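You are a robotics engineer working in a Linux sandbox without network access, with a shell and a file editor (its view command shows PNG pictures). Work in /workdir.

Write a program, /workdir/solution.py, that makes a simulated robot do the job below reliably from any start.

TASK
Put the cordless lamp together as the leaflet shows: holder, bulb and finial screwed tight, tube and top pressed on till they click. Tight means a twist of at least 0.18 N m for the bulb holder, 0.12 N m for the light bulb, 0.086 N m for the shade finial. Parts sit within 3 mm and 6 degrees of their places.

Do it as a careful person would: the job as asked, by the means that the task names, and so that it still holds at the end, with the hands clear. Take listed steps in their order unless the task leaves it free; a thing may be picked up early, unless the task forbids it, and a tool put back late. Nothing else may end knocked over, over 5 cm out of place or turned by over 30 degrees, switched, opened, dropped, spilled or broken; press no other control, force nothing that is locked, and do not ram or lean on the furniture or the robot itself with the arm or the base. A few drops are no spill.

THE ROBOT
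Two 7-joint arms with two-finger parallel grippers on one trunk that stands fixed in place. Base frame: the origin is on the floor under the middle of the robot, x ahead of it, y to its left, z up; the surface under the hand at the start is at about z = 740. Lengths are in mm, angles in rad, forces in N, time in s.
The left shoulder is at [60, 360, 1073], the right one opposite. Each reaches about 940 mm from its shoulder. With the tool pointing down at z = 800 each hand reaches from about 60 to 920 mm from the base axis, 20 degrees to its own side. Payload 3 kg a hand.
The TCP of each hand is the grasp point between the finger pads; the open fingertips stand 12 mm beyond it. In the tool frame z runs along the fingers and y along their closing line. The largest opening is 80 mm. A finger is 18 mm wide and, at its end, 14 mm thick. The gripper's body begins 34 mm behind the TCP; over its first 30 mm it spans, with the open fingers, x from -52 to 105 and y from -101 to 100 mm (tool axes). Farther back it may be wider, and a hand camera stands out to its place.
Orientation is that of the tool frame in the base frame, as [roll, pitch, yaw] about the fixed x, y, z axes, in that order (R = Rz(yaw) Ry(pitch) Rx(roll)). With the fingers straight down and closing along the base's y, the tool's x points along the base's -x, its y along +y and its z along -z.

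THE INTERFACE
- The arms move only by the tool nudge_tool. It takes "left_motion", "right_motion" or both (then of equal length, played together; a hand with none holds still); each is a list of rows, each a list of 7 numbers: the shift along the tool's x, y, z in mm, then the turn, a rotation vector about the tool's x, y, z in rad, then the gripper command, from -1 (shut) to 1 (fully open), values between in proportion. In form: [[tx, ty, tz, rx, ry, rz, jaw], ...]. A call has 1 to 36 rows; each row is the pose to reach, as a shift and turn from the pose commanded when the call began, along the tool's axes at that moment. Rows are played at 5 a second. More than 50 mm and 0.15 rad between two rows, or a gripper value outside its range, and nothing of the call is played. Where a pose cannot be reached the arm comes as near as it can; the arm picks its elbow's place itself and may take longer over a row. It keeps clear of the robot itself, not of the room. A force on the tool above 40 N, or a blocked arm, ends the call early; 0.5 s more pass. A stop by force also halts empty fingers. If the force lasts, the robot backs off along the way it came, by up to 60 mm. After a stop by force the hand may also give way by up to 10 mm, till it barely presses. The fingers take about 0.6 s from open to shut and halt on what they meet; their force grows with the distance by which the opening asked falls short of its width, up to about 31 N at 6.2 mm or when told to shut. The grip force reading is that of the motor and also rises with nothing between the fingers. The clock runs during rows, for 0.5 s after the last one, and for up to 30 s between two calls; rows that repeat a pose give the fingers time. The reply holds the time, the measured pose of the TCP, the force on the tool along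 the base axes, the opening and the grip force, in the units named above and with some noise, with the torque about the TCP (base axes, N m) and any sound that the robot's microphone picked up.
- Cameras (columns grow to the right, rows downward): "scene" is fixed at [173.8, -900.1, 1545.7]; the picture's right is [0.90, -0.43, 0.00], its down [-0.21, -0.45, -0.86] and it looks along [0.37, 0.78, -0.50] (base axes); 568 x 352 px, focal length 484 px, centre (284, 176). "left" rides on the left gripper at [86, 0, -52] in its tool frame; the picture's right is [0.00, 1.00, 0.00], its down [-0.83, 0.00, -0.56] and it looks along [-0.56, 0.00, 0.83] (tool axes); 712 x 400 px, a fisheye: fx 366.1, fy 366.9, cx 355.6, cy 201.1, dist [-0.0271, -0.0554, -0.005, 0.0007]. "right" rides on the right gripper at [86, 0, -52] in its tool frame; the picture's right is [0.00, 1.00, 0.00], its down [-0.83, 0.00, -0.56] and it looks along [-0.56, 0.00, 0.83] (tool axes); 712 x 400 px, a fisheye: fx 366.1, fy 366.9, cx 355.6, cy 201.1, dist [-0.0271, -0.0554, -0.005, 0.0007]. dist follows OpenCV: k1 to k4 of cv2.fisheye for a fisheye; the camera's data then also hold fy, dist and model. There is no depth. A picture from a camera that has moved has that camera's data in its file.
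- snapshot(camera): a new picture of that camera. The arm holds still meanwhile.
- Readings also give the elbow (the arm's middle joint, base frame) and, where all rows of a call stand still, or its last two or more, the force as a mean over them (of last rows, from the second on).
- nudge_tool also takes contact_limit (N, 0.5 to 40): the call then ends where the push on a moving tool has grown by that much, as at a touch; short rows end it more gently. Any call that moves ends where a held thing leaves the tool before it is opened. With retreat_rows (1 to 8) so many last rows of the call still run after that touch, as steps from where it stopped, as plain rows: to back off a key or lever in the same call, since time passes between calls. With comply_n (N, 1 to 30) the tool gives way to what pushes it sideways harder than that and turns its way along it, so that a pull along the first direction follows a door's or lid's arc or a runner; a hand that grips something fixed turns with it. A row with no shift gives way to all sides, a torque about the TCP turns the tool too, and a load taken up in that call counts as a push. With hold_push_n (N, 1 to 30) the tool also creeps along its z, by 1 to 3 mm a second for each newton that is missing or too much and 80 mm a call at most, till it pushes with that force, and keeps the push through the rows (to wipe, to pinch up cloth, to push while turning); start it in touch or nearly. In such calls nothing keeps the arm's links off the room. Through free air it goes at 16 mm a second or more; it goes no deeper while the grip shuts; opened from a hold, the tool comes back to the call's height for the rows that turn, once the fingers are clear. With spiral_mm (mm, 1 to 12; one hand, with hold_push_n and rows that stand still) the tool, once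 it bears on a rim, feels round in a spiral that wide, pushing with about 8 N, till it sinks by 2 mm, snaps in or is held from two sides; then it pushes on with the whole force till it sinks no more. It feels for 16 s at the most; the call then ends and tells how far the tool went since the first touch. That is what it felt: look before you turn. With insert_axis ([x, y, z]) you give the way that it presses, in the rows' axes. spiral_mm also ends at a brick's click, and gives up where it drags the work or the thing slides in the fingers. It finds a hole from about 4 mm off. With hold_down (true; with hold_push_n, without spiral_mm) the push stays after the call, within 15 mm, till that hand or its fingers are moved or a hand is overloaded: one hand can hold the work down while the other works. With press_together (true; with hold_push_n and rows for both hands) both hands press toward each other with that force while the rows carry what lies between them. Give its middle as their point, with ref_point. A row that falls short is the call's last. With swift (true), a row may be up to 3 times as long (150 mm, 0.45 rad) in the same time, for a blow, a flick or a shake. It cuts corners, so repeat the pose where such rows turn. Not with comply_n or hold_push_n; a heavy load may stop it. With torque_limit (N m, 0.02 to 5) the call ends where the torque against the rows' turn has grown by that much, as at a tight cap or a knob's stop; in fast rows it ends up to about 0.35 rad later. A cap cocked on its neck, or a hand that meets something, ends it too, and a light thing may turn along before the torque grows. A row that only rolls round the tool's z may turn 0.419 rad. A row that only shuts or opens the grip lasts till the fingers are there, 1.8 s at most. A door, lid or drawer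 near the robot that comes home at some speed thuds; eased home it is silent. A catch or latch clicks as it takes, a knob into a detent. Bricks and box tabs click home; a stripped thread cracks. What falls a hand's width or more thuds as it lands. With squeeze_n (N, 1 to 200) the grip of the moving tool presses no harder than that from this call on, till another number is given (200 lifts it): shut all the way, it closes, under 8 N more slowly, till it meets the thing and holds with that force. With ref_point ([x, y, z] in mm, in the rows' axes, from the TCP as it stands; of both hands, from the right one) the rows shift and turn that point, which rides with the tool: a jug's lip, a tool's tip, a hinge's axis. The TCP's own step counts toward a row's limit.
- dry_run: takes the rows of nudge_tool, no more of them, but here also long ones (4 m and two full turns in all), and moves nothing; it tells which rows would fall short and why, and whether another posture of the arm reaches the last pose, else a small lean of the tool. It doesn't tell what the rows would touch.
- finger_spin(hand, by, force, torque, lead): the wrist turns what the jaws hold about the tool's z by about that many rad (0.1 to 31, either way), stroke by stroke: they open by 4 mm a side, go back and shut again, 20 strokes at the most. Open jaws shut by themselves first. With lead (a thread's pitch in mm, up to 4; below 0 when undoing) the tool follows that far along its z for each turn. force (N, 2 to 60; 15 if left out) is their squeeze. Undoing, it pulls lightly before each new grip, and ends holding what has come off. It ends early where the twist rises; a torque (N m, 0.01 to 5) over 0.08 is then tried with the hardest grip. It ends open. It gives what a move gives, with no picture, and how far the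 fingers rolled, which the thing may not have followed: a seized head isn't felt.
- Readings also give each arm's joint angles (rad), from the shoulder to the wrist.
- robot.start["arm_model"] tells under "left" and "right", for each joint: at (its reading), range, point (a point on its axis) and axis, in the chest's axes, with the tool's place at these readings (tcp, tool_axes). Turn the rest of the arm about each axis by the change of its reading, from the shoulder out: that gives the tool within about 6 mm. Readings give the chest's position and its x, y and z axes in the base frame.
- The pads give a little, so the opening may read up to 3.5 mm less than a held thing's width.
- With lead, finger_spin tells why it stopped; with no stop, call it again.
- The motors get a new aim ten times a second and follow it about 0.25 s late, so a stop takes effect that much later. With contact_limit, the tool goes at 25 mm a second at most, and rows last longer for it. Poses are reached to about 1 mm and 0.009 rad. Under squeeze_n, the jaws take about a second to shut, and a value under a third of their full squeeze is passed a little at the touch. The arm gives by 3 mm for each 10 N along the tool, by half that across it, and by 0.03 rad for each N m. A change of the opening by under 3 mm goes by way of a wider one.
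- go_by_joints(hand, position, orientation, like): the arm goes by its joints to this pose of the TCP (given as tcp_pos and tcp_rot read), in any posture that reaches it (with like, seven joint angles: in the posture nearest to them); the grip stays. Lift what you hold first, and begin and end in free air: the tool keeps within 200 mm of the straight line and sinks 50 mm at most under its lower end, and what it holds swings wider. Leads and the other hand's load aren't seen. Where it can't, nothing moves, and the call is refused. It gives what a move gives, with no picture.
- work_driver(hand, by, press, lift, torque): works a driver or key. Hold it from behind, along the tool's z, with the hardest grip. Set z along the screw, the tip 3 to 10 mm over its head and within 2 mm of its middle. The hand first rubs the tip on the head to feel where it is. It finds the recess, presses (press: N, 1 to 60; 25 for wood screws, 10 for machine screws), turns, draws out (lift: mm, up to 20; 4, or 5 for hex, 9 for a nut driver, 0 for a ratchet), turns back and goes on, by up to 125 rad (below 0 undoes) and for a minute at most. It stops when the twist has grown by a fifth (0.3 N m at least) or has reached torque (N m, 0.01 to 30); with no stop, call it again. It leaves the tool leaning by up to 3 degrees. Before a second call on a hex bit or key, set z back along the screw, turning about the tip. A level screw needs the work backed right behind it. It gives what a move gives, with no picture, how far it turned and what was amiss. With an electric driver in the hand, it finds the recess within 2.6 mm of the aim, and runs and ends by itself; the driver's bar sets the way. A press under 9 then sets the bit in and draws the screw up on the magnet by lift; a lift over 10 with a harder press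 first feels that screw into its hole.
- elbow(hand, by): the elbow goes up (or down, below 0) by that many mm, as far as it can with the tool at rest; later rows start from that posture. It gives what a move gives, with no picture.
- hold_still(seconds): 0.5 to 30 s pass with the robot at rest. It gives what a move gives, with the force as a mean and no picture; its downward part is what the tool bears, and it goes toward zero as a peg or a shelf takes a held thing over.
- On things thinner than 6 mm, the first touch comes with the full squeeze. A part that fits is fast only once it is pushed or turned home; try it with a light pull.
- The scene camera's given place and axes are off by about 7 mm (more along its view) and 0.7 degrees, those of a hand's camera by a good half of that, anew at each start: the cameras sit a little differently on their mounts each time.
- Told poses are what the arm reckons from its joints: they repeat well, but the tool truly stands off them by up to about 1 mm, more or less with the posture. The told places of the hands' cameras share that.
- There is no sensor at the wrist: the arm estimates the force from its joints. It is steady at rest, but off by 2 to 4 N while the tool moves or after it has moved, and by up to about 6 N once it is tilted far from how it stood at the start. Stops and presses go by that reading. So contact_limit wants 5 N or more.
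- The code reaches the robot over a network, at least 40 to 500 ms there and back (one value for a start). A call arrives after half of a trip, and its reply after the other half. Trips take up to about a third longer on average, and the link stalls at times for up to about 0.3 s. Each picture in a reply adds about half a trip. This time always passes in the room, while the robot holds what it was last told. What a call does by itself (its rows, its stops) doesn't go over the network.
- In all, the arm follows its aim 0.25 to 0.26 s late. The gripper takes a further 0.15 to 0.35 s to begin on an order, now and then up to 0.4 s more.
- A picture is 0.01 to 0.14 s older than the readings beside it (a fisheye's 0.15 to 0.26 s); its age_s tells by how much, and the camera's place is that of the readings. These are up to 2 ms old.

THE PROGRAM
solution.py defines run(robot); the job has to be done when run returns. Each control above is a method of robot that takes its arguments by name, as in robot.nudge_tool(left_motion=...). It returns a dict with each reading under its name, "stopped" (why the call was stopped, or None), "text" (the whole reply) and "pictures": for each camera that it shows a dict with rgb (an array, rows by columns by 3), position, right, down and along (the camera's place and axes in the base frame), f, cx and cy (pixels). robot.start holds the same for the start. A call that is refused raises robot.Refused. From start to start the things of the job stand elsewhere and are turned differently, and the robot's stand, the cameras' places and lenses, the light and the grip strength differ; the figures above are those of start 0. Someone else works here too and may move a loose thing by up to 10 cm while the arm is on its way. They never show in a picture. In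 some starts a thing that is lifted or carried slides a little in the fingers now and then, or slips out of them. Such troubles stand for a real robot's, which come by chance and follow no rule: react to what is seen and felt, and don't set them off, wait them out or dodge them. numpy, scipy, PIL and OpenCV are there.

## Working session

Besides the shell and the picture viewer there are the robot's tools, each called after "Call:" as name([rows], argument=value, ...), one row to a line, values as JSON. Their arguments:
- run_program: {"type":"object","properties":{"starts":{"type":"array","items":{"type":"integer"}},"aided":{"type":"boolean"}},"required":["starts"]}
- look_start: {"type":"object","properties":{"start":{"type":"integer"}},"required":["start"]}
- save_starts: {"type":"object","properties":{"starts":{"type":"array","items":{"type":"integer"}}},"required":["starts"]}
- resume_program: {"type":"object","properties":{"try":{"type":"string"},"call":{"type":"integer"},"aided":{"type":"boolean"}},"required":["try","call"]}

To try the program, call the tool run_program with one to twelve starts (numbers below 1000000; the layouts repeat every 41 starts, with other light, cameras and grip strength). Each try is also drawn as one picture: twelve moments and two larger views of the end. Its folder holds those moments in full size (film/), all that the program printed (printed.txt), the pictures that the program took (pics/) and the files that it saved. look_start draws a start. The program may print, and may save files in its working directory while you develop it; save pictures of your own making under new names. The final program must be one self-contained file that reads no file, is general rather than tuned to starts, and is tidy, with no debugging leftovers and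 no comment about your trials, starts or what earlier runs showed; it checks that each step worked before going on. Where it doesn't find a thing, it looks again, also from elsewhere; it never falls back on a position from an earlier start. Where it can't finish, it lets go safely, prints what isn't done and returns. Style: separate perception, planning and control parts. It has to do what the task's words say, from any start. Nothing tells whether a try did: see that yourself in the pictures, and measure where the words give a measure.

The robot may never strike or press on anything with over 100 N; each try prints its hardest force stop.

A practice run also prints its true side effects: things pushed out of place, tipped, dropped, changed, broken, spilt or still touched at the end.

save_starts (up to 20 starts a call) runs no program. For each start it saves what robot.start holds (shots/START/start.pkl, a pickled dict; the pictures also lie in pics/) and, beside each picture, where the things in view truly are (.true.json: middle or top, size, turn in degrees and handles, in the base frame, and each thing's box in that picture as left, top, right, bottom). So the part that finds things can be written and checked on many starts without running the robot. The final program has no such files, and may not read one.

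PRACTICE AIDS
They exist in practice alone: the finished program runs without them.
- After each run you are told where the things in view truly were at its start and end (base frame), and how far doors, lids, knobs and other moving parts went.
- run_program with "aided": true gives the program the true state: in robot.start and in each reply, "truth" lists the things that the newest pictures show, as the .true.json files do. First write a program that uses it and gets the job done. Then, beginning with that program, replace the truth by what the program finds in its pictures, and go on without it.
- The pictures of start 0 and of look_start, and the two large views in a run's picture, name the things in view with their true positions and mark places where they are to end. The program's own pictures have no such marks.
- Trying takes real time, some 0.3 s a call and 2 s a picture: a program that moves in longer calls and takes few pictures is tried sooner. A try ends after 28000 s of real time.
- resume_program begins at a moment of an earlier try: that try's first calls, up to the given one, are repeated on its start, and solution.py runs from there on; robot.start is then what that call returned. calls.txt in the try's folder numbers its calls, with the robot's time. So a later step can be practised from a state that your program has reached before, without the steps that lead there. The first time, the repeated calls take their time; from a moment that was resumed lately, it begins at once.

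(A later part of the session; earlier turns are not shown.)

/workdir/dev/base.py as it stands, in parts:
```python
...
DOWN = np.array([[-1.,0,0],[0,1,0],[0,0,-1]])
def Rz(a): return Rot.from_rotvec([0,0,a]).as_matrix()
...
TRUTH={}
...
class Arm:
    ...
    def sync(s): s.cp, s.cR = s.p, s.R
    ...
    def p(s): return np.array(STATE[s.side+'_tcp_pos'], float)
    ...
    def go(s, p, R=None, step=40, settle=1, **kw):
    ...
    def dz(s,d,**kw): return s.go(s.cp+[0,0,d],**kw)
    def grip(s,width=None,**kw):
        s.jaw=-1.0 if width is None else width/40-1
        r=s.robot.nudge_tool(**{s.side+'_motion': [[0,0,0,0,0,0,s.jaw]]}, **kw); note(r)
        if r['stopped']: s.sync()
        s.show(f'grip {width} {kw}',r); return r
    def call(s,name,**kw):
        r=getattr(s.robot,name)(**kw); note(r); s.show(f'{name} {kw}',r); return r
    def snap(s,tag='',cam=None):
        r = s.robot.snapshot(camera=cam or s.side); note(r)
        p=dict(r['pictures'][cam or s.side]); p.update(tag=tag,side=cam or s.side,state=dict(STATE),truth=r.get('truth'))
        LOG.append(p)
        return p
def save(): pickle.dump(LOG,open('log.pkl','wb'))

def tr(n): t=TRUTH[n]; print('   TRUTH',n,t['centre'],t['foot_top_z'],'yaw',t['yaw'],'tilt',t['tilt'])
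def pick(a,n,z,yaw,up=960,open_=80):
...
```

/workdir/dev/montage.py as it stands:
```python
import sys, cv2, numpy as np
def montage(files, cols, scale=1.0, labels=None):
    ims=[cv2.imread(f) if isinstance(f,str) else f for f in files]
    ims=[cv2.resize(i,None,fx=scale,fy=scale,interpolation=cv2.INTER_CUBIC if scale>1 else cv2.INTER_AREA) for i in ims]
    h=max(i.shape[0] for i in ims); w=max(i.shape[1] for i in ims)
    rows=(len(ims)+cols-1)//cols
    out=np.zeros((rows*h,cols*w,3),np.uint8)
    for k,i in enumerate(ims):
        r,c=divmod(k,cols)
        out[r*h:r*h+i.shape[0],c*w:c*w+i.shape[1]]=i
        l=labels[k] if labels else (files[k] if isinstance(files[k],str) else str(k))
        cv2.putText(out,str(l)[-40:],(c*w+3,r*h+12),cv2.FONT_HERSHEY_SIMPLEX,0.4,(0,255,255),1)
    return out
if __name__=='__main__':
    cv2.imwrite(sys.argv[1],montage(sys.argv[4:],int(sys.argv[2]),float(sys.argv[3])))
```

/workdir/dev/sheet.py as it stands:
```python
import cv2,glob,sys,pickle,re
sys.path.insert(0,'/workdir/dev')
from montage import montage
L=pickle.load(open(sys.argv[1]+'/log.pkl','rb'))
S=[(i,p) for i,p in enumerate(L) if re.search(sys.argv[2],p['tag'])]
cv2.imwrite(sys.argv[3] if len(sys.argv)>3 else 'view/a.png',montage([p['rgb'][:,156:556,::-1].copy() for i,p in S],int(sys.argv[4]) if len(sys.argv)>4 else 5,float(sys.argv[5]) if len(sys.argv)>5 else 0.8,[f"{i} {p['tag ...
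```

```bash
cd /workdir; d=$(ls -d runs/*/ | tail -1); echo $d; grep -E "TRUTH|grip|contact|spiral|push|spin|Error|Trace" $d/printed.txt | cut -c1-260;python3 dev/sheet.py $d 'near|touch|placed|gripped' view/a.png 5; tail -3 $d/calls.txt
```

```text
runs/009_start13/
[262.3] right grip None {} -> [ 495.6 -207.9  782.3] F [0.1, -1.2, 2.4] T [0.03, 0.11, 0.01] w 32.9 40.8 None []
[271.7] right go [678.06 -49.97 942.3 ] {'contact_limit': 6} -> [678.  -50.4 950.4] F [0.7, -1.9, 0.1] T [-0.07, 0.15, 0.15] w 32.9 41.3 stopped in row 9 (right hand): the force on the tool changed by as much as was asked; the commanded pose now lies on the ro
   TRUTH light bulb [678.0, -50.0, 939.0] [908.0, 969.0] yaw -124.0 tilt 0
[301.8] right finger_spin {'hand': 'right', 'by': 6.28, 'force': 20, 'torque': 0.18, 'lead': 1.5} -> [678.6 -50.2 947.4] F [0.0, 0.6, 1.4] T [-0.2, 0.11, 0.05] w 51.1 0.1 None ['fingers rolled: 6.283', 'strokes: 4']
   TRUTH light bulb [678.0, -50.0, 936.0] [905.0, 966.0] yaw -124.0 tilt 0
   TRUTH bulb holder [678.0, -50.0, 898.0] [882.0, 914.0] yaw -58.0 tilt 0
[332.8] right finger_spin {'hand': 'right', 'by': 6.28, 'force': 20, 'torque': 0.18, 'lead': 1.5} -> [678.2 -50.4 944.7] F [-0.6, 0.9, 0.9] T [-0.42, -0.03, 0.04] w 51.1 0.0 None ['fingers rolled: 6.283', 'strokes: 4']
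   TRUTH light bulb [678.0, -50.0, 933.0] [902.0, 963.0] yaw -124.0 tilt 0
   TRUTH bulb holder [678.0, -50.0, 898.0] [882.0, 914.0] yaw -58.0 tilt 0
[359.9] right finger_spin {'hand': 'right', 'by': 6.28, 'force': 20, 'torque': 0.18, 'lead': 1.5} -> [678.4 -50.7 943. ] F [0.6, -2.4, -0.1] T [0.15, 0.23, 0.04] w 50.9 0.1 the twist at the wrist rose to the torque asked for ['fingers rolled: 2.705', 'strokes:
   TRUTH light bulb [678.0, -50.0, 932.0] [901.0, 962.0] yaw 56.0 tilt 0
   TRUTH bulb holder [678.0, -50.0, 898.0] [882.0, 914.0] yaw -65.0 tilt 0
[373.1] right grip None {} -> [ 649.9 -172.4  815.3] F [1.0, -1.2, 0.6] T [-0.09, 0.22, 0.15] w 49.2 40.8 None []
[383.4] right go [677.61 -50.16 954.3 ] {'contact_limit': 6} -> [677.9 -50.4 957.4] F [2.1, -0.9, 0.3] T [-0.24, 0.2, 0.18] w 49.2 41.3 stopped in row 14 (right hand): the force on the tool changed by as much as was asked; the commanded pose now lies on the ro
   TRUTH opal tube [678.0, -50.0, 927.0] [882.0, 972.0] yaw 63.0 tilt 0
[385.6] right go [677.9 -50.4 957.4] {'hold_push_n': 8} -> [678.  -50.3 957.4] F [-0.4, -2.5, 7.9] T [-0.29, 0.41, 0.19] w 49.2 41.1 None []
   TRUTH opal tube [678.0, -50.0, 927.0] [882.0, 972.0] yaw 63.0 tilt 0
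[387.9] right go [678.  -50.3 957.4] {'hold_push_n': 12} -> [678.  -50.3 957.3] F [-1.6, -3.0, 11.2] T [-0.33, 0.42, 0.18] w 49.2 40.8 None []
   TRUTH opal tube [678.0, -50.0, 927.0] [882.0, 972.0] yaw 63.0 tilt 0
[390.1] right go [678.  -50.3 957.3] {'hold_push_n': 16} -> [678.1 -50.2 957.3] F [-3.2, -3.2, 15.1] T [-0.35, 0.38, 0.19] w 49.2 41.0 None []
   TRUTH opal tube [678.0, -50.0, 927.0] [882.0, 972.0] yaw 63.0 tilt 0
[392.3] right go [678.1 -50.2 957.3] {'hold_push_n': 20} -> [678.3 -50.1 957.3] F [-5.7, -4.0, 19.7] T [-0.38, 0.37, 0.2] w 49.2 41.0 None []
   TRUTH opal tube [678.0, -50.0, 927.0] [882.0, 972.0] yaw 63.0 tilt 0
[394.5] right go [678.3 -50.1 957.3] {'hold_push_n': 25} -> [678.4 -50.1 957.3] F [-5.0, -4.0, 23.5] T [-0.33, 0.36, 0.18] w 49.2 41.0 None []
   TRUTH opal tube [679.0, -50.0, 927.0] [882.0, 972.0] yaw 63.0 tilt 0
[396.7] right go [678.4 -50.1 957.3] {'hold_push_n': 30} -> [678.9 -50.1 957.1] F [-7.4, -4.9, 29.4] T [-0.28, 0.27, 0.19] w 49.2 40.6 None []
   TRUTH opal tube [679.0, -50.0, 927.0] [882.0, 972.0] yaw 63.0 tilt 0
[399.5] right grip 80 {} -> [679.4 -49.7 956.4] F [0.6, -1.8, 0.5] T [-0.08, 0.2, 0.05] w 80.0 0.0 None []
   TRUTH opal tube [679.0, -50.0, 927.0] [882.0, 972.0] yaw 63.0 tilt 0
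[410.6] right grip None {} -> [ 426.  -375.9  754.1] F [-1.1, -1.5, 1.0] T [-0.03, 0.05, 0.11] w 50.5 41.0 None []
[420.9] right go [677.08 -50.39 976.1 ] {'contact_limit': 6} -> [677.6 -50.2 980.9] F [0.1, -2.0, 1.1] T [-0.02, 0.12, 0.11] w 50.5 41.2 stopped in row 11 (right hand): the force on the tool changed by as much as was asked; the commanded pose now lies on the r
   TRUTH studded top [678.0, -50.0, 988.0] [966.0, 1011.0] yaw -84.0 tilt 1
[423.1] right go [677.6 -50.2 980.9] {'hold_push_n': 8} -> [678.2 -49.9 980.5] F [-1.5, -1.5, 8.2] T [-0.21, 0.07, 0.11] w 50.5 40.7 None []
   TRUTH studded top [679.0, -50.0, 988.0] [966.0, 1011.0] yaw -84.0 tilt 1
[425.2] right go [678.2 -49.9 980.5] {'hold_push_n': 12} -> [678.2 -50.3 979.3] F [-0.2, -1.9, 12.2] T [-0.48, 0.22, 0.14] w 50.5 40.0 None ['heard: snap']
   TRUTH studded top [679.0, -50.0, 987.0] [965.0, 1009.0] yaw -84.0 tilt 0
[427.4] right go [678.2 -50.3 979.3] {'hold_push_n': 16} -> [678.3 -50.3 979.3] F [-1.9, -1.9, 15.2] T [-0.51, 0.19, 0.09] w 50.5 40.9 None []
   TRUTH studded top [679.0, -50.0, 987.0] [965.0, 1009.0] yaw -84.0 tilt 0
[429.6] right go [678.3 -50.3 979.3] {'hold_push_n': 20} -> [678.4 -50.2 979.3] F [-3.5, -4.0, 19.7] T [-0.38, 0.21, 0.06] w 50.5 41.0 None []
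   TRUTH studded top [679.0, -50.0, 987.0] [965.0, 1009.0] yaw -84.0 tilt 0
[431.8] right go [678.4 -50.2 979.3] {'hold_push_n': 25} -> [678.5 -50.2 979.2] F [-3.5, -5.0, 23.9] T [-0.2, 0.15, 0.08] w 50.5 41.1 None []
   TRUTH studded top [679.0, -50.0, 987.0] [965.0, 1009.0] yaw -84.0 tilt 0
[434.0] right go [678.5 -50.2 979.2] {'hold_push_n': 30} -> [678.4 -50.  978.8] F [-4.0, -4.5, 29.0] T [-0.21, 0.35, 0.11] w 50.5 40.7 None []
   TRUTH studded top [679.0, -50.0, 987.0] [965.0, 1009.0] yaw -84.0 tilt 0
[437.2] right grip 80 {} -> [678.2 -50.1 978.8] F [0.7, -0.7, 0.3] T [-0.09, 0.23, 0.11] w 80.0 0.1 None []
   TRUTH studded top [679.0, -50.0, 987.0] [965.0, 1009.0] yaw -84.0 tilt 0
215 437.2 s nudge_tool
216 438.4 s nudge_tool
217 438.6 s snapshot
```

View /workdir/view/a.png

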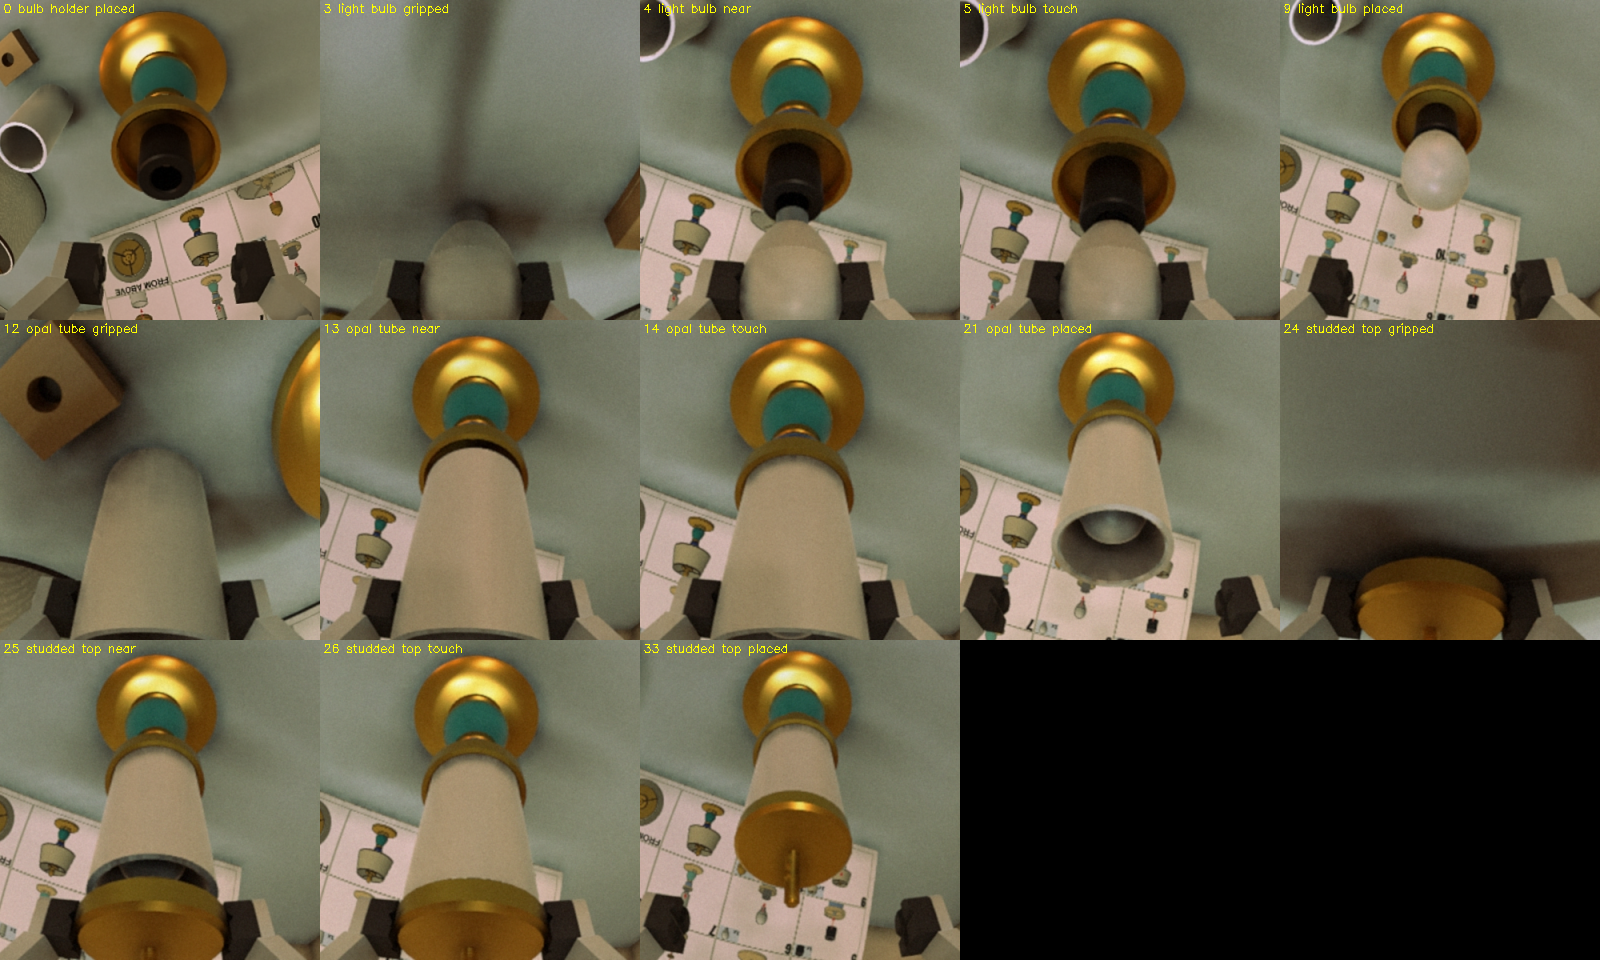

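```bash
cd /workdir; d=runs/009_start13; grep -E "heard|spin" $d/printed.txt | cut -c1-700; grep -A8 "396.7" $d/printed.txt | cut -c1-200
```

```text
[301.8] right finger_spin {'hand': 'right', 'by': 6.28, 'force': 20, 'torque': 0.18, 'lead': 1.5} -> [678.6 -50.2 947.4] F [0.0, 0.6, 1.4] T [-0.2, 0.11, 0.05] w 51.1 0.1 None ['fingers rolled: 6.283', 'strokes: 4']
[332.8] right finger_spin {'hand': 'right', 'by': 6.28, 'force': 20, 'torque': 0.18, 'lead': 1.5} -> [678.2 -50.4 944.7] F [-0.6, 0.9, 0.9] T [-0.42, -0.03, 0.04] w 51.1 0.0 None ['fingers rolled: 6.283', 'strokes: 4']
[359.9] right finger_spin {'hand': 'right', 'by': 6.28, 'force': 20, 'torque': 0.18, 'lead': 1.5} -> [678.4 -50.7 943. ] F [0.6, -2.4, -0.1] T [0.15, 0.23, 0.04] w 50.9 0.1 the twist at the wrist rose to the torque asked for ['fingers rolled: 2.705', 'strokes: 4', 'stopped: the twist at the wrist rose to the torque asked for']
[383.4] right go [677.61 -50.16 954.3 ] {'contact_limit': 6} -> [677.9 -50.4 957.4] F [2.1, -0.9, 0.3] T [-0.24, 0.2, 0.18] w 49.2 41.3 stopped in row 14 (right hand): the force on the tool changed by as much as was asked; the commanded pose now lies on the row's line, as far along as the tool got ['heard: snap', "stopped in row 14 (right hand): the force on the tool changed by as much as was asked; the commanded pose now lies on the row's line, as far along as the tool got"]
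[425.2] right go [678.2 -49.9 980.5] {'hold_push_n': 12} -> [678.2 -50.3 979.3] F [-0.2, -1.9, 12.2] T [-0.48, 0.22, 0.14] w 50.5 40.0 None ['heard: snap']
[396.7] right go [678.4 -50.1 957.3] {'hold_push_n': 30} -> [678.9 -50.1 957.1] F [-7.4, -4.9, 29.4] T [-0.28, 0.27, 0.19] w 49.2 40.6 None []
   TRUTH opal tube [679.0, -50.0, 927.0] [882.0, 972.0] yaw 63.0 tilt 0
[397.9] right go [678.9 -50.1 962.1] {} -> [678.9 -50.1 957.1] F [-5.1, -3.2, 21.6] T [-0.25, 0.17, 0.15] w 49.2 40.4 None []
[399.5] right grip 80 {} -> [679.4 -49.7 956.4] F [0.6, -1.8, 0.5] T [-0.08, 0.2, 0.05] w 80.0 0.0 None []
[400.7] right go [ 678.9  -50.1 1022.1] {} -> [ 678.8  -49.9 1004.5] F [1.3, -0.7, 1.1] T [-0.09, 0.12, 0.19] w 80.0 0.0 None []
   TRUTH opal tube [679.0, -50.0, 927.0] [882.0, 972.0] yaw 63.0 tilt 0
[401.9] right go [ 678.86  -50.02 1040.  ] {} -> [ 679.   -50.6 1029.6] F [-0.1, -0.7, 0.7] T [-0.13, 0.12, 0.05] w 80.0 0.0 None []
[404.9] right go [ 427. -376. 1040.] {} -> [ 426.8 -375.5 1035.8] F [0.4, -1.8, 0.0] T [0.16, 0.31, 0.04] w 80.0 0.0 None []
[406.9] right go [ 427. -376.  804.] {} -> [ 426.2 -376.1  801.1] F [1.1, -1.6, 0.5] T [-0.01, 0.16, 0.07] w 80.0 0.1 None []
```

```bash
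cd /workdir; python3 - <<'E'
import cv2,glob,sys,pickle
sys.path.insert(0,'dev')
from montage import montage
L=pickle.load(open('runs/003_start13/log.pkl','rb'))
M=pickle.load(open('runs/005_start13/log.pkl','rb'))
g=lambda im:(255*(im/255.)**0.7).astype('uint8')
a=cv2.rotate(g(L[1]['rgb'][...,::-1]),cv2.ROTATE_180)
s=[p for p in M if p['tag']=='light bulb side'][0]; t=[p for p in M if p['tag']=='studded top side'][0]
b=cv2.rotate(g(s['rgb'][...,::-1]),cv2.ROTATE_180); c=cv2.rotate(g(t['rgb'][...,::-1]),cv2.ROTATE_180)
up=lambda im,k:cv2.resize(im,None,fx=k,fy=k,interpolation=cv2.INTER_CUBIC)
cv2.imwrite('view/a.png',montage([up(a[:330,160:570],2),up(b[270:400,120:290],5),up(b[100:280,260:440],4),up(c[90:230,270:440],4.7)],2))
E
```

```text
(no output)
```

View /workdir/view/a.png

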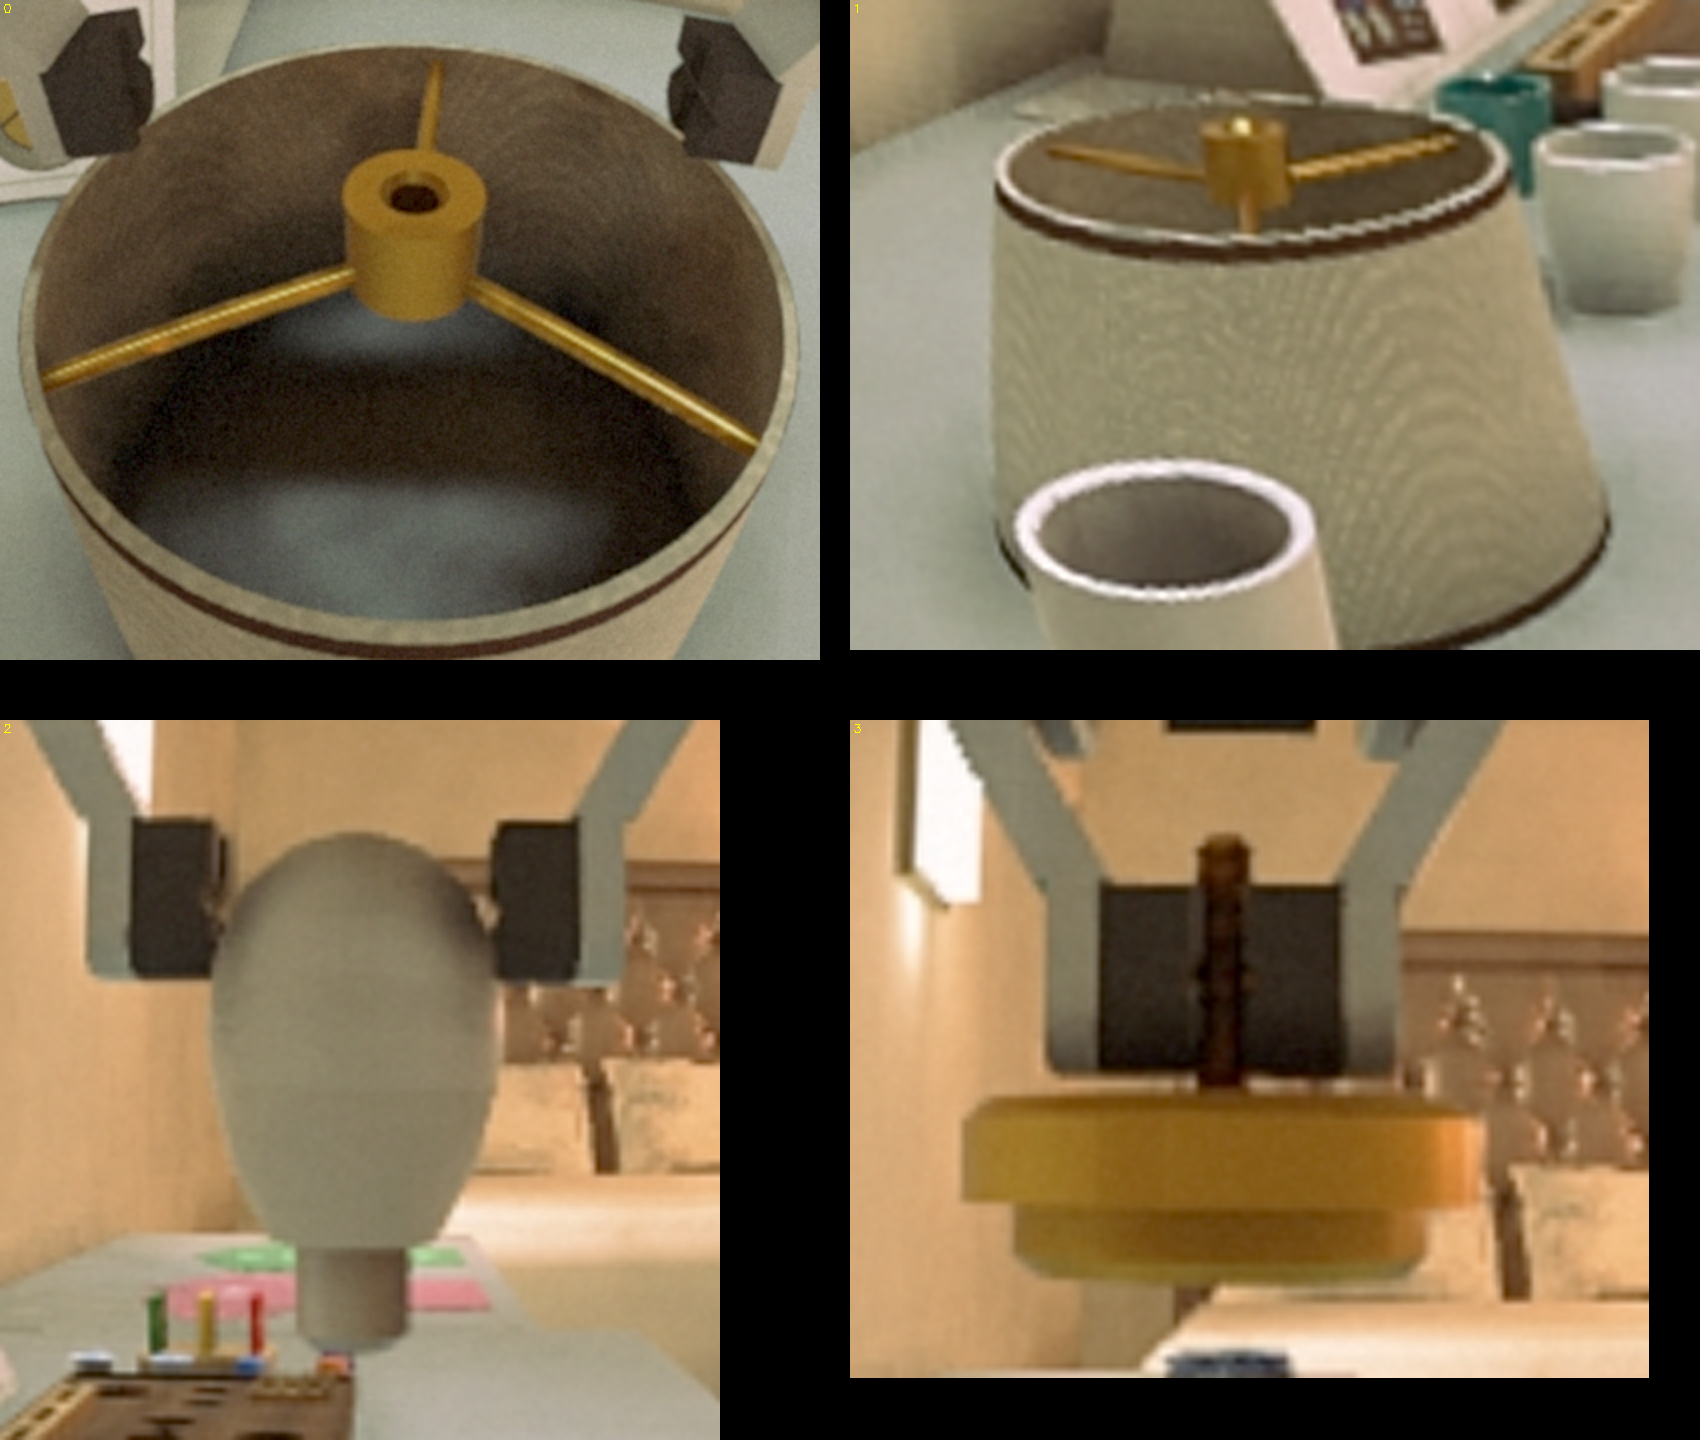

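```bash
cd /workdir; cp dev/base.py solution.py; cat >> solution.py <<'E'
def run(robot):
  try:
    L,R=Arm(robot,'left'),Arm(robot,'right')
    F=np.array([678.6,-50,0.])
    a=R; n='lamp shade'
    a.dz(40)
    TRUTH.setdefault(n,dict(centre=[709,-347,756],foot_top_z=[740,848]))
    TRUTH.setdefault('shade finial',dict(centre=[389,-206,756],foot_top_z=[740,768]))
    Rp=Rz(0.4)@DOWN
    h,off=pick(a,n,847,0,up=1135,open_=50)
    a.snap(n+' held'); tr(n)
    c=F-Rp@off
    a.go(c+[0,0,1135],Rp); a.snap(n+' high'); a.go(c+[0,0,1060],Rp,step=15); a.snap(n+' mid'); a.go(c+[0,0,1035],Rp,step=15); a.snap(n+' near'); tr(n)
    r=a.go(c+[0,0,995],Rp,step=1.5,contact_limit=6); a.snap(n+' touch'); tr(n)
    if a.p[2]>1012:
        a.go(a.cp,hold_push_n=8,spiral_mm=4); a.snap(n+' spiral'); tr(n)
    a.grip(50); a.dz(50); a.sync(); a.snap(n+' placed'); tr(n)
    n='shade finial'
    h,off=pick(a,n,758,0,up=1070)
    c=F-Rp@off
    a.go(c+[0,0,1070],Rp); a.go(c+[0,0,1009+h+5],Rp,step=15); a.snap(n+' near')
    r=a.go(c+[0,0,1009+h-12],Rp,step=1.5,contact_limit=6); a.snap(n+' touch'); tr(n)
    for k in range(7):
        r=a.call('finger_spin',hand='right',by=6.28,force=20,torque=0.13,lead=1.0); a.sync(); a.snap(n+' spun'); tr(n); tr('bulb holder'); tr('studded top'); tr('opal tube'); tr('lamp shade')
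        if r['stopped']: break
    for tq in (0.13,0.16,0.2,0.25,0.3,0.4):
        r=a.call('finger_spin',hand='right',by=2,force=20,torque=tq,lead=1.0); a.sync(); a.snap(n+' spun'); tr(n); tr('bulb holder'); tr('studded top'); tr('opal tube'); tr('lamp shade')
    a.jaw=0.5; a.dz(50); a.go(a.cp,Rp); a.snap(n+' placed')
  finally: save()
E
```

```text
(no output)
```

Call:
resume_program(try="runs/009_start13", call=217, aided=true)

```text
start 13: the program ran to its end; ended at 789 s after 67 calls; force stops 0; side effects: none; picture: runs/010_start13/film.png
truly, at the start (base frame, mm): seat disc middle [481.0, -127.0, 747.0], turned 140.0 degrees; pear vase middle [554.0, 226.0, 769.0], turned 123.0 degrees; spacer ring middle [841.0, 282.0, 745.0], turned 31.0 degrees; round bead middle [604.0, 108.0, 757.0], turned -61.0 degrees; gallery dish middle [650.0, 355.0, 747.0], turned -22.0 degrees; lamp shade middle [709.0, -347.0, 794.0], turned 144.0 degrees; bulb holder middle [643.0, 209.0, 756.0], turned -72.0 degrees; light bulb middle [495.0, -208.0, 770.0], turned 139.0 degrees; opal tube middle [650.0, -173.0, 785.0], turned 6.0 degrees; studded top middle [427.0, -376.0, 762.0], turned -108.0 degrees; shade finial middle [389.0, -206.0, 754.0], turned -97.0 degrees; lamp foot middle [678.0, -50.0, 816.0], turned -90.0 degrees; leaflet middle [937.0, -50.0, 873.0], turned -90.0 degrees
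truly, at the end (base frame, mm): seat disc middle [679.0, -51.0, 768.0], turned -123.0 degrees; pear vase middle [679.0, -50.0, 804.0], turned 92.0 degrees; spacer ring middle [679.0, -50.0, 838.0], turned 6.0 degrees; round bead middle [679.0, -50.0, 861.0], turned -96.0 degrees; gallery dish middle [679.0, -50.0, 885.0], turned -54.0 degrees; lamp shade middle [678.0, -50.0, 946.0], turned 168.0 degrees; bulb holder middle [678.0, -50.0, 898.0], turned -66.0 degrees; light bulb middle [678.0, -50.0, 932.0], turned 55.0 degrees; opal tube middle [679.0, -50.0, 927.0], turned 59.0 degrees; studded top middle [679.0, -50.0, 987.0], turned -88.0 degrees; shade finial middle [679.0, -50.0, 1014.0], turned -103.0 degrees; lamp foot middle [678.0, -50.0, 816.0], turned -90.0 degrees; leaflet middle [937.0, -50.0, 873.0], turned -90.0 degrees
rokes: 2', 'stopped: the twist at the wrist rose to the torque asked for']
   TRUTH shade finial [679.0, -50.0, 1014.0] [1000.0, 1028.0] yaw -98.0 tilt 0
   TRUTH bulb holder [678.0, -50.0, 898.0] [882.0, 914.0] yaw -65.0 tilt 0
   TRUTH studded top [679.0, -50.0, 987.0] [965.0, 1009.0] yaw -85.0 tilt 0
   TRUTH opal tube [679.0, -50.0, 927.0] [882.0, 972.0] yaw 62.0 tilt 0
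   TRUTH lamp shade [678.0, -50.0, 946.0] [892.0, 1000.0] yaw 170.0 tilt 0
[735.4] right finger_spin {'hand': 'right', 'by': 2, 'force': 20, 'torque': 0.25, 'lead': 1.0} -> [ 678.9  -50.  1017.7] F [1.2, -0.6, -0.2] T [-0.24, 0.2, 0.03] w 36.5 0.1 None ['fingers rolled: 2.007', 'strokes: 2']
   TRUTH shade finial [679.0, -50.0, 1014.0] [1000.0, 1028.0] yaw -100.0 tilt 0
   TRUTH bulb holder [678.0, -50.0, 898.0] [882.0, 914.0] yaw -66.0 tilt 0
   TRUTH studded top [679.0, -50.0, 987.0] [965.0, 1009.0] yaw -86.0 tilt 0
   TRUTH opal tube [679.0, -50.0, 927.0] [882.0, 972.0] yaw 61.0 tilt 0
   TRUTH lamp shade [678.0, -50.0, 946.0] [892.0, 1000.0] yaw 169.0 tilt 0
[760.2] right finger_spin {'hand': 'right', 'by': 2, 'force': 20, 'torque': 0.3, 'lead': 1.0} -> [ 679.   -49.6 1017.8] F [0.0, -1.9, 0.5] T [-0.21, 0.04, 0.09] w 37.0 0.1 None ['fingers rolled: 2.007', 'strokes: 2']
   TRUTH shade finial [679.0, -50.0, 1014.0] [1000.0, 1028.0] yaw -102.0 tilt 0
   TRUTH bulb holder [678.0, -50.0, 898.0] [882.0, 914.0] yaw -66.0 tilt 0
   TRUTH studded top [679.0, -50.0, 987.0] [965.0, 1009.0] yaw -87.0 tilt 0
   TRUTH opal tube [679.0, -50.0, 927.0] [882.0, 972.0] yaw 60.0 tilt 0
   TRUTH lamp shade [678.0, -50.0, 946.0] [892.0, 1000.0] yaw 168.0 tilt 0
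[784.4] right finger_spin {'hand': 'right', 'by': 2, 'force': 20, 'torque': 0.4, 'lead': 1.0} -> [ 679.2  -49.6 1018.2] F [0.3, -1.5, 0.2] T [-0.01, 0.14, 0.0] w 36.9 0.0 None ['fingers rolled: 2.007', 'strokes: 3']
   TRUTH shade finial [679.0, -50.0, 1014.0] [1000.0, 1028.0] yaw -103.0 tilt 0
   TRUTH bulb holder [678.0, -50.0, 898.0] [882.0, 914.0] yaw -66.0 tilt 0
   TRUTH studded top [679.0, -50.0, 987.0] [965.0, 1009.0] yaw -88.0 tilt 0
   TRUTH opal tube [679.0, -50.0, 927.0] [882.0, 972.0] yaw 59.0 tilt 0
   TRUTH lamp shade [678.0, -50.0, 946.0] [892.0, 1000.0] yaw 168.0 tilt 0
[785.8] right go [ 679.2  -49.6 1068.2] {} -> [ 679.   -49.1 1067.2] F [1.7, -1.3, 0.7] T [-0.02, 0.21, 0.06] w 59.9 0.0 None []
[788.4] right go [ 679.12  -49.4  1067.8 ] {} -> [ 679.9  -49.5 1067.7] F [-1.8, -1.0, 1.6] T [-0.11, -0.13, 0.07] w 59.9 0.0 None []
```

```bash
cd /workdir; d=$(ls -d runs/*/ | tail -1); echo $d; grep -E "TRUTH|grip|contact|spiral|push|spin|Error|Trace" $d/printed.txt | cut -c1-360;python3 dev/sheet.py $d 'near|touch|placed|gripped|held|high|mid' view/a.png 5; tail -3 $d/calls.txt
```

```text
runs/010_start13/
[448.6] right grip None {} -> [ 709.5 -346.8  848.8] F [1.3, -1.9, 4.7] T [0.02, 0.12, 0.06] w 20.7 41.2 None []
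   TRUTH lamp shade [705.0, -346.0, 1081.0] [1026.0, 1136.0] yaw 148.0 tilt 0
   TRUTH lamp shade [674.0, -52.0, 980.0] [925.0, 1035.0] yaw 171.0 tilt 0
[459.6] right go [679.06 -49.81 995.  ] {'contact_limit': 6} -> [ 679.3  -50.3 1028.1] F [1.2, 0.9, 2.4] T [-0.19, 0.33, 0.18] w 20.7 41.2 stopped in row 8 (right hand): the force on the tool changed by as much as was asked; the commanded pose now lies on the row's line, as far along as the tool got ["stopped in row 8 (right hand): the force on the tool chan
   TRUTH lamp shade [675.0, -52.0, 973.0] [918.0, 1028.0] yaw 171.0 tilt 0
[465.1] right go [ 679.3  -50.3 1028.1] {'hold_push_n': 8, 'spiral_mm': 4} -> [ 681.6  -49.  1000.9] F [-0.2, -0.8, 1.4] T [-0.03, 0.07, 0.12] w 20.7 40.9 stopped in row 2 (right hand): it sank and bears again, or is held from two sides; the commanded pose is now the measured one ['the right tool went since the first touch: [2.2, 1.0, -27.0]', 'stopped in ro
   TRUTH lamp shade [678.0, -51.0, 946.0] [892.0, 1000.0] yaw 171.0 tilt 0
[466.5] right grip 50 {} -> [ 681.5  -49.  1000.9] F [0.1, -0.8, 0.6] T [-0.06, 0.11, 0.1] w 49.8 0.1 None []
   TRUTH lamp shade [678.0, -51.0, 946.0] [892.0, 1000.0] yaw 171.0 tilt 0
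[477.8] right grip None {} -> [ 388.6 -206.1  757.3] F [-0.3, -1.3, 0.5] T [0.11, 0.05, 0.01] w 23.0 40.9 None []
[487.1] right go [ 678.23  -50.16 1014.3 ] {'contact_limit': 6} -> [ 679.   -49.7 1023.9] F [0.4, -0.5, 0.3] T [-0.14, 0.09, 0.19] w 22.6 40.7 stopped in row 9 (right hand): the force on the tool changed by as much as was asked; the commanded pose now lies on the row's line, as far along as the tool got ["stopped in row 9 (right hand): the force on the tool 
   TRUTH shade finial [679.0, -50.0, 1020.0] [1006.0, 1034.0] yaw -78.0 tilt 0
[516.3] right finger_spin {'hand': 'right', 'by': 6.28, 'force': 20, 'torque': 0.13, 'lead': 1.0} -> [ 678.3  -50.  1022.4] F [1.1, 0.5, -0.4] T [-0.22, 0.08, 0.13] w 37.0 0.1 None ['fingers rolled: 6.283', 'strokes: 4']
   TRUTH shade finial [679.0, -50.0, 1019.0] [1005.0, 1033.0] yaw -78.0 tilt 0
   TRUTH bulb holder [678.0, -50.0, 898.0] [882.0, 914.0] yaw -65.0 tilt 0
   TRUTH studded top [679.0, -50.0, 987.0] [965.0, 1009.0] yaw -84.0 tilt 0
   TRUTH opal tube [679.0, -50.0, 927.0] [882.0, 972.0] yaw 63.0 tilt 0
   TRUTH lamp shade [678.0, -50.0, 946.0] [892.0, 1000.0] yaw 171.0 tilt 0
[546.8] right finger_spin {'hand': 'right', 'by': 6.28, 'force': 20, 'torque': 0.13, 'lead': 1.0} -> [ 679.2  -49.5 1021.6] F [1.0, -1.3, 0.5] T [0.01, 0.1, 0.09] w 37.0 0.1 None ['fingers rolled: 6.283', 'strokes: 4']
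   TRUTH shade finial [679.0, -50.0, 1018.0] [1004.0, 1032.0] yaw -79.0 tilt 0
   TRUTH bulb holder [678.0, -50.0, 898.0] [882.0, 914.0] yaw -65.0 tilt 0
   TRUTH studded top [679.0, -50.0, 987.0] [965.0, 1009.0] yaw -84.0 tilt 0
   TRUTH opal tube [679.0, -50.0, 927.0] [882.0, 972.0] yaw 62.0 tilt 0
   TRUTH lamp shade [678.0, -50.0, 946.0] [892.0, 1000.0] yaw 171.0 tilt 0
[576.6] right finger_spin {'hand': 'right', 'by': 6.28, 'force': 20, 'torque': 0.13, 'lead': 1.0} -> [ 678.9  -49.9 1020.1] F [2.2, -1.0, 0.6] T [-0.13, 0.28, 0.13] w 35.9 0.0 None ['fingers rolled: 6.283', 'strokes: 4']
   TRUTH shade finial [679.0, -50.0, 1017.0] [1003.0, 1031.0] yaw -80.0 tilt 0
   TRUTH bulb holder [678.0, -50.0, 898.0] [882.0, 914.0] yaw -65.0 tilt 0
   TRUTH studded top [679.0, -50.0, 987.0] [965.0, 1009.0] yaw -84.0 tilt 0
   TRUTH opal tube [679.0, -50.0, 927.0] [882.0, 972.0] yaw 62.0 tilt 0
   TRUTH lamp shade [678.0, -50.0, 946.0] [892.0, 1000.0] yaw 171.0 tilt 0
[606.7] right finger_spin {'hand': 'right', 'by': 6.28, 'force': 20, 'torque': 0.13, 'lead': 1.0} -> [ 678.8  -50.  1019.2] F [1.7, -2.5, -0.2] T [0.07, 0.3, 0.24] w 37.0 0.1 None ['fingers rolled: 6.283', 'strokes: 4']
   TRUTH shade finial [679.0, -50.0, 1016.0] [1002.0, 1030.0] yaw -81.0 tilt 0
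   TRUTH bulb holder [678.0, -50.0, 898.0] [882.0, 914.0] yaw -65.0 tilt 0
   TRUTH studded top [679.0, -50.0, 987.0] [965.0, 1009.0] yaw -85.0 tilt 0
   TRUTH opal tube [679.0, -50.0, 927.0] [882.0, 972.0] yaw 62.0 tilt 0
   TRUTH lamp shade [678.0, -50.0, 946.0] [892.0, 1000.0] yaw 171.0 tilt 0
[636.5] right finger_spin {'hand': 'right', 'by': 6.28, 'force': 20, 'torque': 0.13, 'lead': 1.0} -> [ 679.   -50.  1018.5] F [0.0, -1.6, 0.9] T [-0.06, -0.06, 0.12] w 36.9 0.0 None ['fingers rolled: 6.283', 'strokes: 4']
   TRUTH shade finial [679.0, -50.0, 1015.0] [1001.0, 1029.0] yaw -82.0 tilt 0
   TRUTH bulb holder [678.0, -50.0, 898.0] [882.0, 914.0] yaw -65.0 tilt 0
   TRUTH studded top [679.0, -50.0, 987.0] [965.0, 1009.0] yaw -85.0 tilt 0
   TRUTH opal tube [679.0, -50.0, 927.0] [882.0, 972.0] yaw 62.0 tilt 0
   TRUTH lamp shade [678.0, -50.0, 946.0] [892.0, 1000.0] yaw 171.0 tilt 0
[666.0] right finger_spin {'hand': 'right', 'by': 6.28, 'force': 20, 'torque': 0.13, 'lead': 1.0} -> [ 679.3  -50.  1017.7] F [-1.1, -0.8, -0.2] T [-0.12, -0.07, 0.03] w 35.9 0.0 None ['fingers rolled: 6.283', 'strokes: 4']
   TRUTH shade finial [679.0, -50.0, 1014.0] [1000.0, 1028.0] yaw -82.0 tilt 0
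   TRUTH bulb holder [678.0, -50.0, 898.0] [882.0, 914.0] yaw -65.0 tilt 0
   TRUTH studded top [679.0, -50.0, 987.0] [965.0, 1009.0] yaw -85.0 tilt 0
   TRUTH opal tube [679.0, -50.0, 927.0] [882.0, 972.0] yaw 62.0 tilt 0
   TRUTH lamp shade [678.0, -50.0, 946.0] [892.0, 1000.0] yaw 171.0 tilt 0
[678.5] right finger_spin {'hand': 'right', 'by': 6.28, 'force': 20, 'torque': 0.13, 'lead': 1.0} -> [ 679.4  -49.8 1017.8] F [0.7, -0.5, -0.4] T [-0.11, 0.08, 0.18] w 36.9 0.1 the twist at the wrist rose to the torque asked for ['fingers rolled: 0.035', 'strokes: 2', 'stopped: the twist at the wrist rose to the torque asked for']
   TRUTH shade finial [679.0, -50.0, 1014.0] [1000.0, 1028.0] yaw -93.0 tilt 0
   TRUTH bulb holder [678.0, -50.0, 898.0] [882.0, 914.0] yaw -65.0 tilt 0
   TRUTH studded top [679.0, -50.0, 987.0] [965.0, 1009.0] yaw -85.0 tilt 0
   TRUTH opal tube [679.0, -50.0, 927.0] [882.0, 972.0] yaw 62.0 tilt 0
   TRUTH lamp shade [678.0, -50.0, 946.0] [892.0, 1000.0] yaw 171.0 tilt 0
[690.9] right finger_spin {'hand': 'right', 'by': 2, 'force': 20, 'torque': 0.13, 'lead': 1.0} -> [ 679.7  -49.8 1017.7] F [1.2, -1.8, 1.6] T [0.06, 0.09, 0.18] w 35.9 0.0 the twist at the wrist rose to the torque asked for ['fingers rolled: 0.035', 'strokes: 2', 'stopped: the twist at the wrist rose to the torque asked for']
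   TRUTH shade finial [679.0, -50.0, 1014.0] [1000.0, 1028.0] yaw -95.0 tilt 0
   TRUTH bulb holder [678.0, -50.0, 898.0] [882.0, 914.0] yaw -65.0 tilt 0
   TRUTH studded top [679.0, -50.0, 987.0] [965.0, 1009.0] yaw -85.0 tilt 0
   TRUTH opal tube [679.0, -50.0, 927.0] [882.0, 972.0] yaw 62.0 tilt 0
   TRUTH lamp shade [678.0, -50.0, 946.0] [892.0, 1000.0] yaw 171.0 tilt 0
[703.5] right finger_spin {'hand': 'right', 'by': 2, 'force': 20, 'torque': 0.16, 'lead': 1.0} -> [ 679.8  -49.8 1017.6] F [1.3, 0.1, 0.1] T [-0.17, 0.28, 0.05] w 35.9 0.0 the twist at the wrist rose to the torque asked for ['fingers rolled: 0.035', 'strokes: 2', 'stopped: the twist at the wrist rose to the torque asked for']
   TRUTH shade finial [679.0, -50.0, 1014.0] [1000.0, 1028.0] yaw -98.0 tilt 0
   TRUTH bulb holder [678.0, -50.0, 898.0] [882.0, 914.0] yaw -65.0 tilt 0
   TRUTH studded top [679.0, -50.0, 987.0] [965.0, 1009.0] yaw -85.0 tilt 0
   TRUTH opal tube [679.0, -50.0, 927.0] [882.0, 972.0] yaw 62.0 tilt 0
   TRUTH lamp shade [678.0, -50.0, 946.0] [892.0, 1000.0] yaw 171.0 tilt 0
[716.5] right finger_spin {'hand': 'right', 'by': 2, 'force': 20, 'torque': 0.2, 'lead': 1.0} -> [ 679.6  -49.8 1017.6] F [-0.6, -1.3, 0.0] T [0.04, 0.01, 0.18] w 36.1 0.0 the twist at the wrist rose to the torque asked for ['fingers rolled: 0.035', 'strokes: 2', 'stopped: the twist at the wrist rose to the torque asked for']
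   TRUTH shade finial [679.0, -50.0, 1014.0] [1000.0, 1028.0] yaw -98.0 tilt 0
   TRUTH bulb holder [678.0, -50.0, 898.0] [882.0, 914.0] yaw -65.0 tilt 0
   TRUTH studded top [679.0, -50.0, 987.0] [965.0, 1009.0] yaw -85.0 tilt 0
   TRUTH opal tube [679.0, -50.0, 927.0] [882.0, 972.0] yaw 62.0 tilt 0
   TRUTH lamp shade [678.0, -50.0, 946.0] [892.0, 1000.0] yaw 170.0 tilt 0
[735.4] right finger_spin {'hand': 'right', 'by': 2, 'force': 20, 'torque': 0.25, 'lead': 1.0} -> [ 678.9  -50.  1017.7] F [1.2, -0.6, -0.2] T [-0.24, 0.2, 0.03] w 36.5 0.1 None ['fingers rolled: 2.007', 'strokes: 2']
   TRUTH shade finial [679.0, -50.0, 1014.0] [1000.0, 1028.0] yaw -100.0 tilt 0
   TRUTH bulb holder [678.0, -50.0, 898.0] [882.0, 914.0] yaw -66.0 tilt 0
   TRUTH studded top [679.0, -50.0, 987.0] [965.0, 1009.0] yaw -86.0 tilt 0
   TRUTH opal tube [679.0, -50.0, 927.0] [882.0, 972.0] yaw 61.0 tilt 0
   TRUTH lamp shade [678.0, -50.0, 946.0] [892.0, 1000.0] yaw 169.0 tilt 0
[760.2] right finger_spin {'hand': 'right', 'by': 2, 'force': 20, 'torque': 0.3, 'lead': 1.0} -> [ 679.   -49.6 1017.8] F [0.0, -1.9, 0.5] T [-0.21, 0.04, 0.09] w 37.0 0.1 None ['fingers rolled: 2.007', 'strokes: 2']
   TRUTH shade finial [679.0, -50.0, 1014.0] [1000.0, 1028.0] yaw -102.0 tilt 0
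   TRUTH bulb holder [678.0, -50.0, 898.0] [882.0, 914.0] yaw -66.0 tilt 0
   TRUTH studded top [679.0, -50.0, 987.0] [965.0, 1009.0] yaw -87.0 tilt 0
   TRUTH opal tube [679.0, -50.0, 927.0] [882.0, 972.0] yaw 60.0 tilt 0
   TRUTH lamp shade [678.0, -50.0, 946.0] [892.0, 1000.0] yaw 168.0 tilt 0
[784.4] right finger_spin {'hand': 'right', 'by': 2, 'force': 20, 'torque': 0.4, 'lead': 1.0} -> [ 679.2  -49.6 1018.2] F [0.3, -1.5, 0.2] T [-0.01, 0.14, 0.0] w 36.9 0.0 None ['fingers rolled: 2.007', 'strokes: 3']
   TRUTH shade finial [679.0, -50.0, 1014.0] [1000.0, 1028.0] yaw -103.0 tilt 0
   TRUTH bulb holder [678.0, -50.0, 898.0] [882.0, 914.0] yaw -66.0 tilt 0
   TRUTH studded top [679.0, -50.0, 987.0] [965.0, 1009.0] yaw -88.0 tilt 0
   TRUTH opal tube [679.0, -50.0, 927.0] [882.0, 972.0] yaw 59.0 tilt 0
   TRUTH lamp shade [678.0, -50.0, 946.0] [892.0, 1000.0] yaw 168.0 tilt 0
282 785.8 s nudge_tool
283 788.4 s nudge_tool
284 788.5 s snapshot
```

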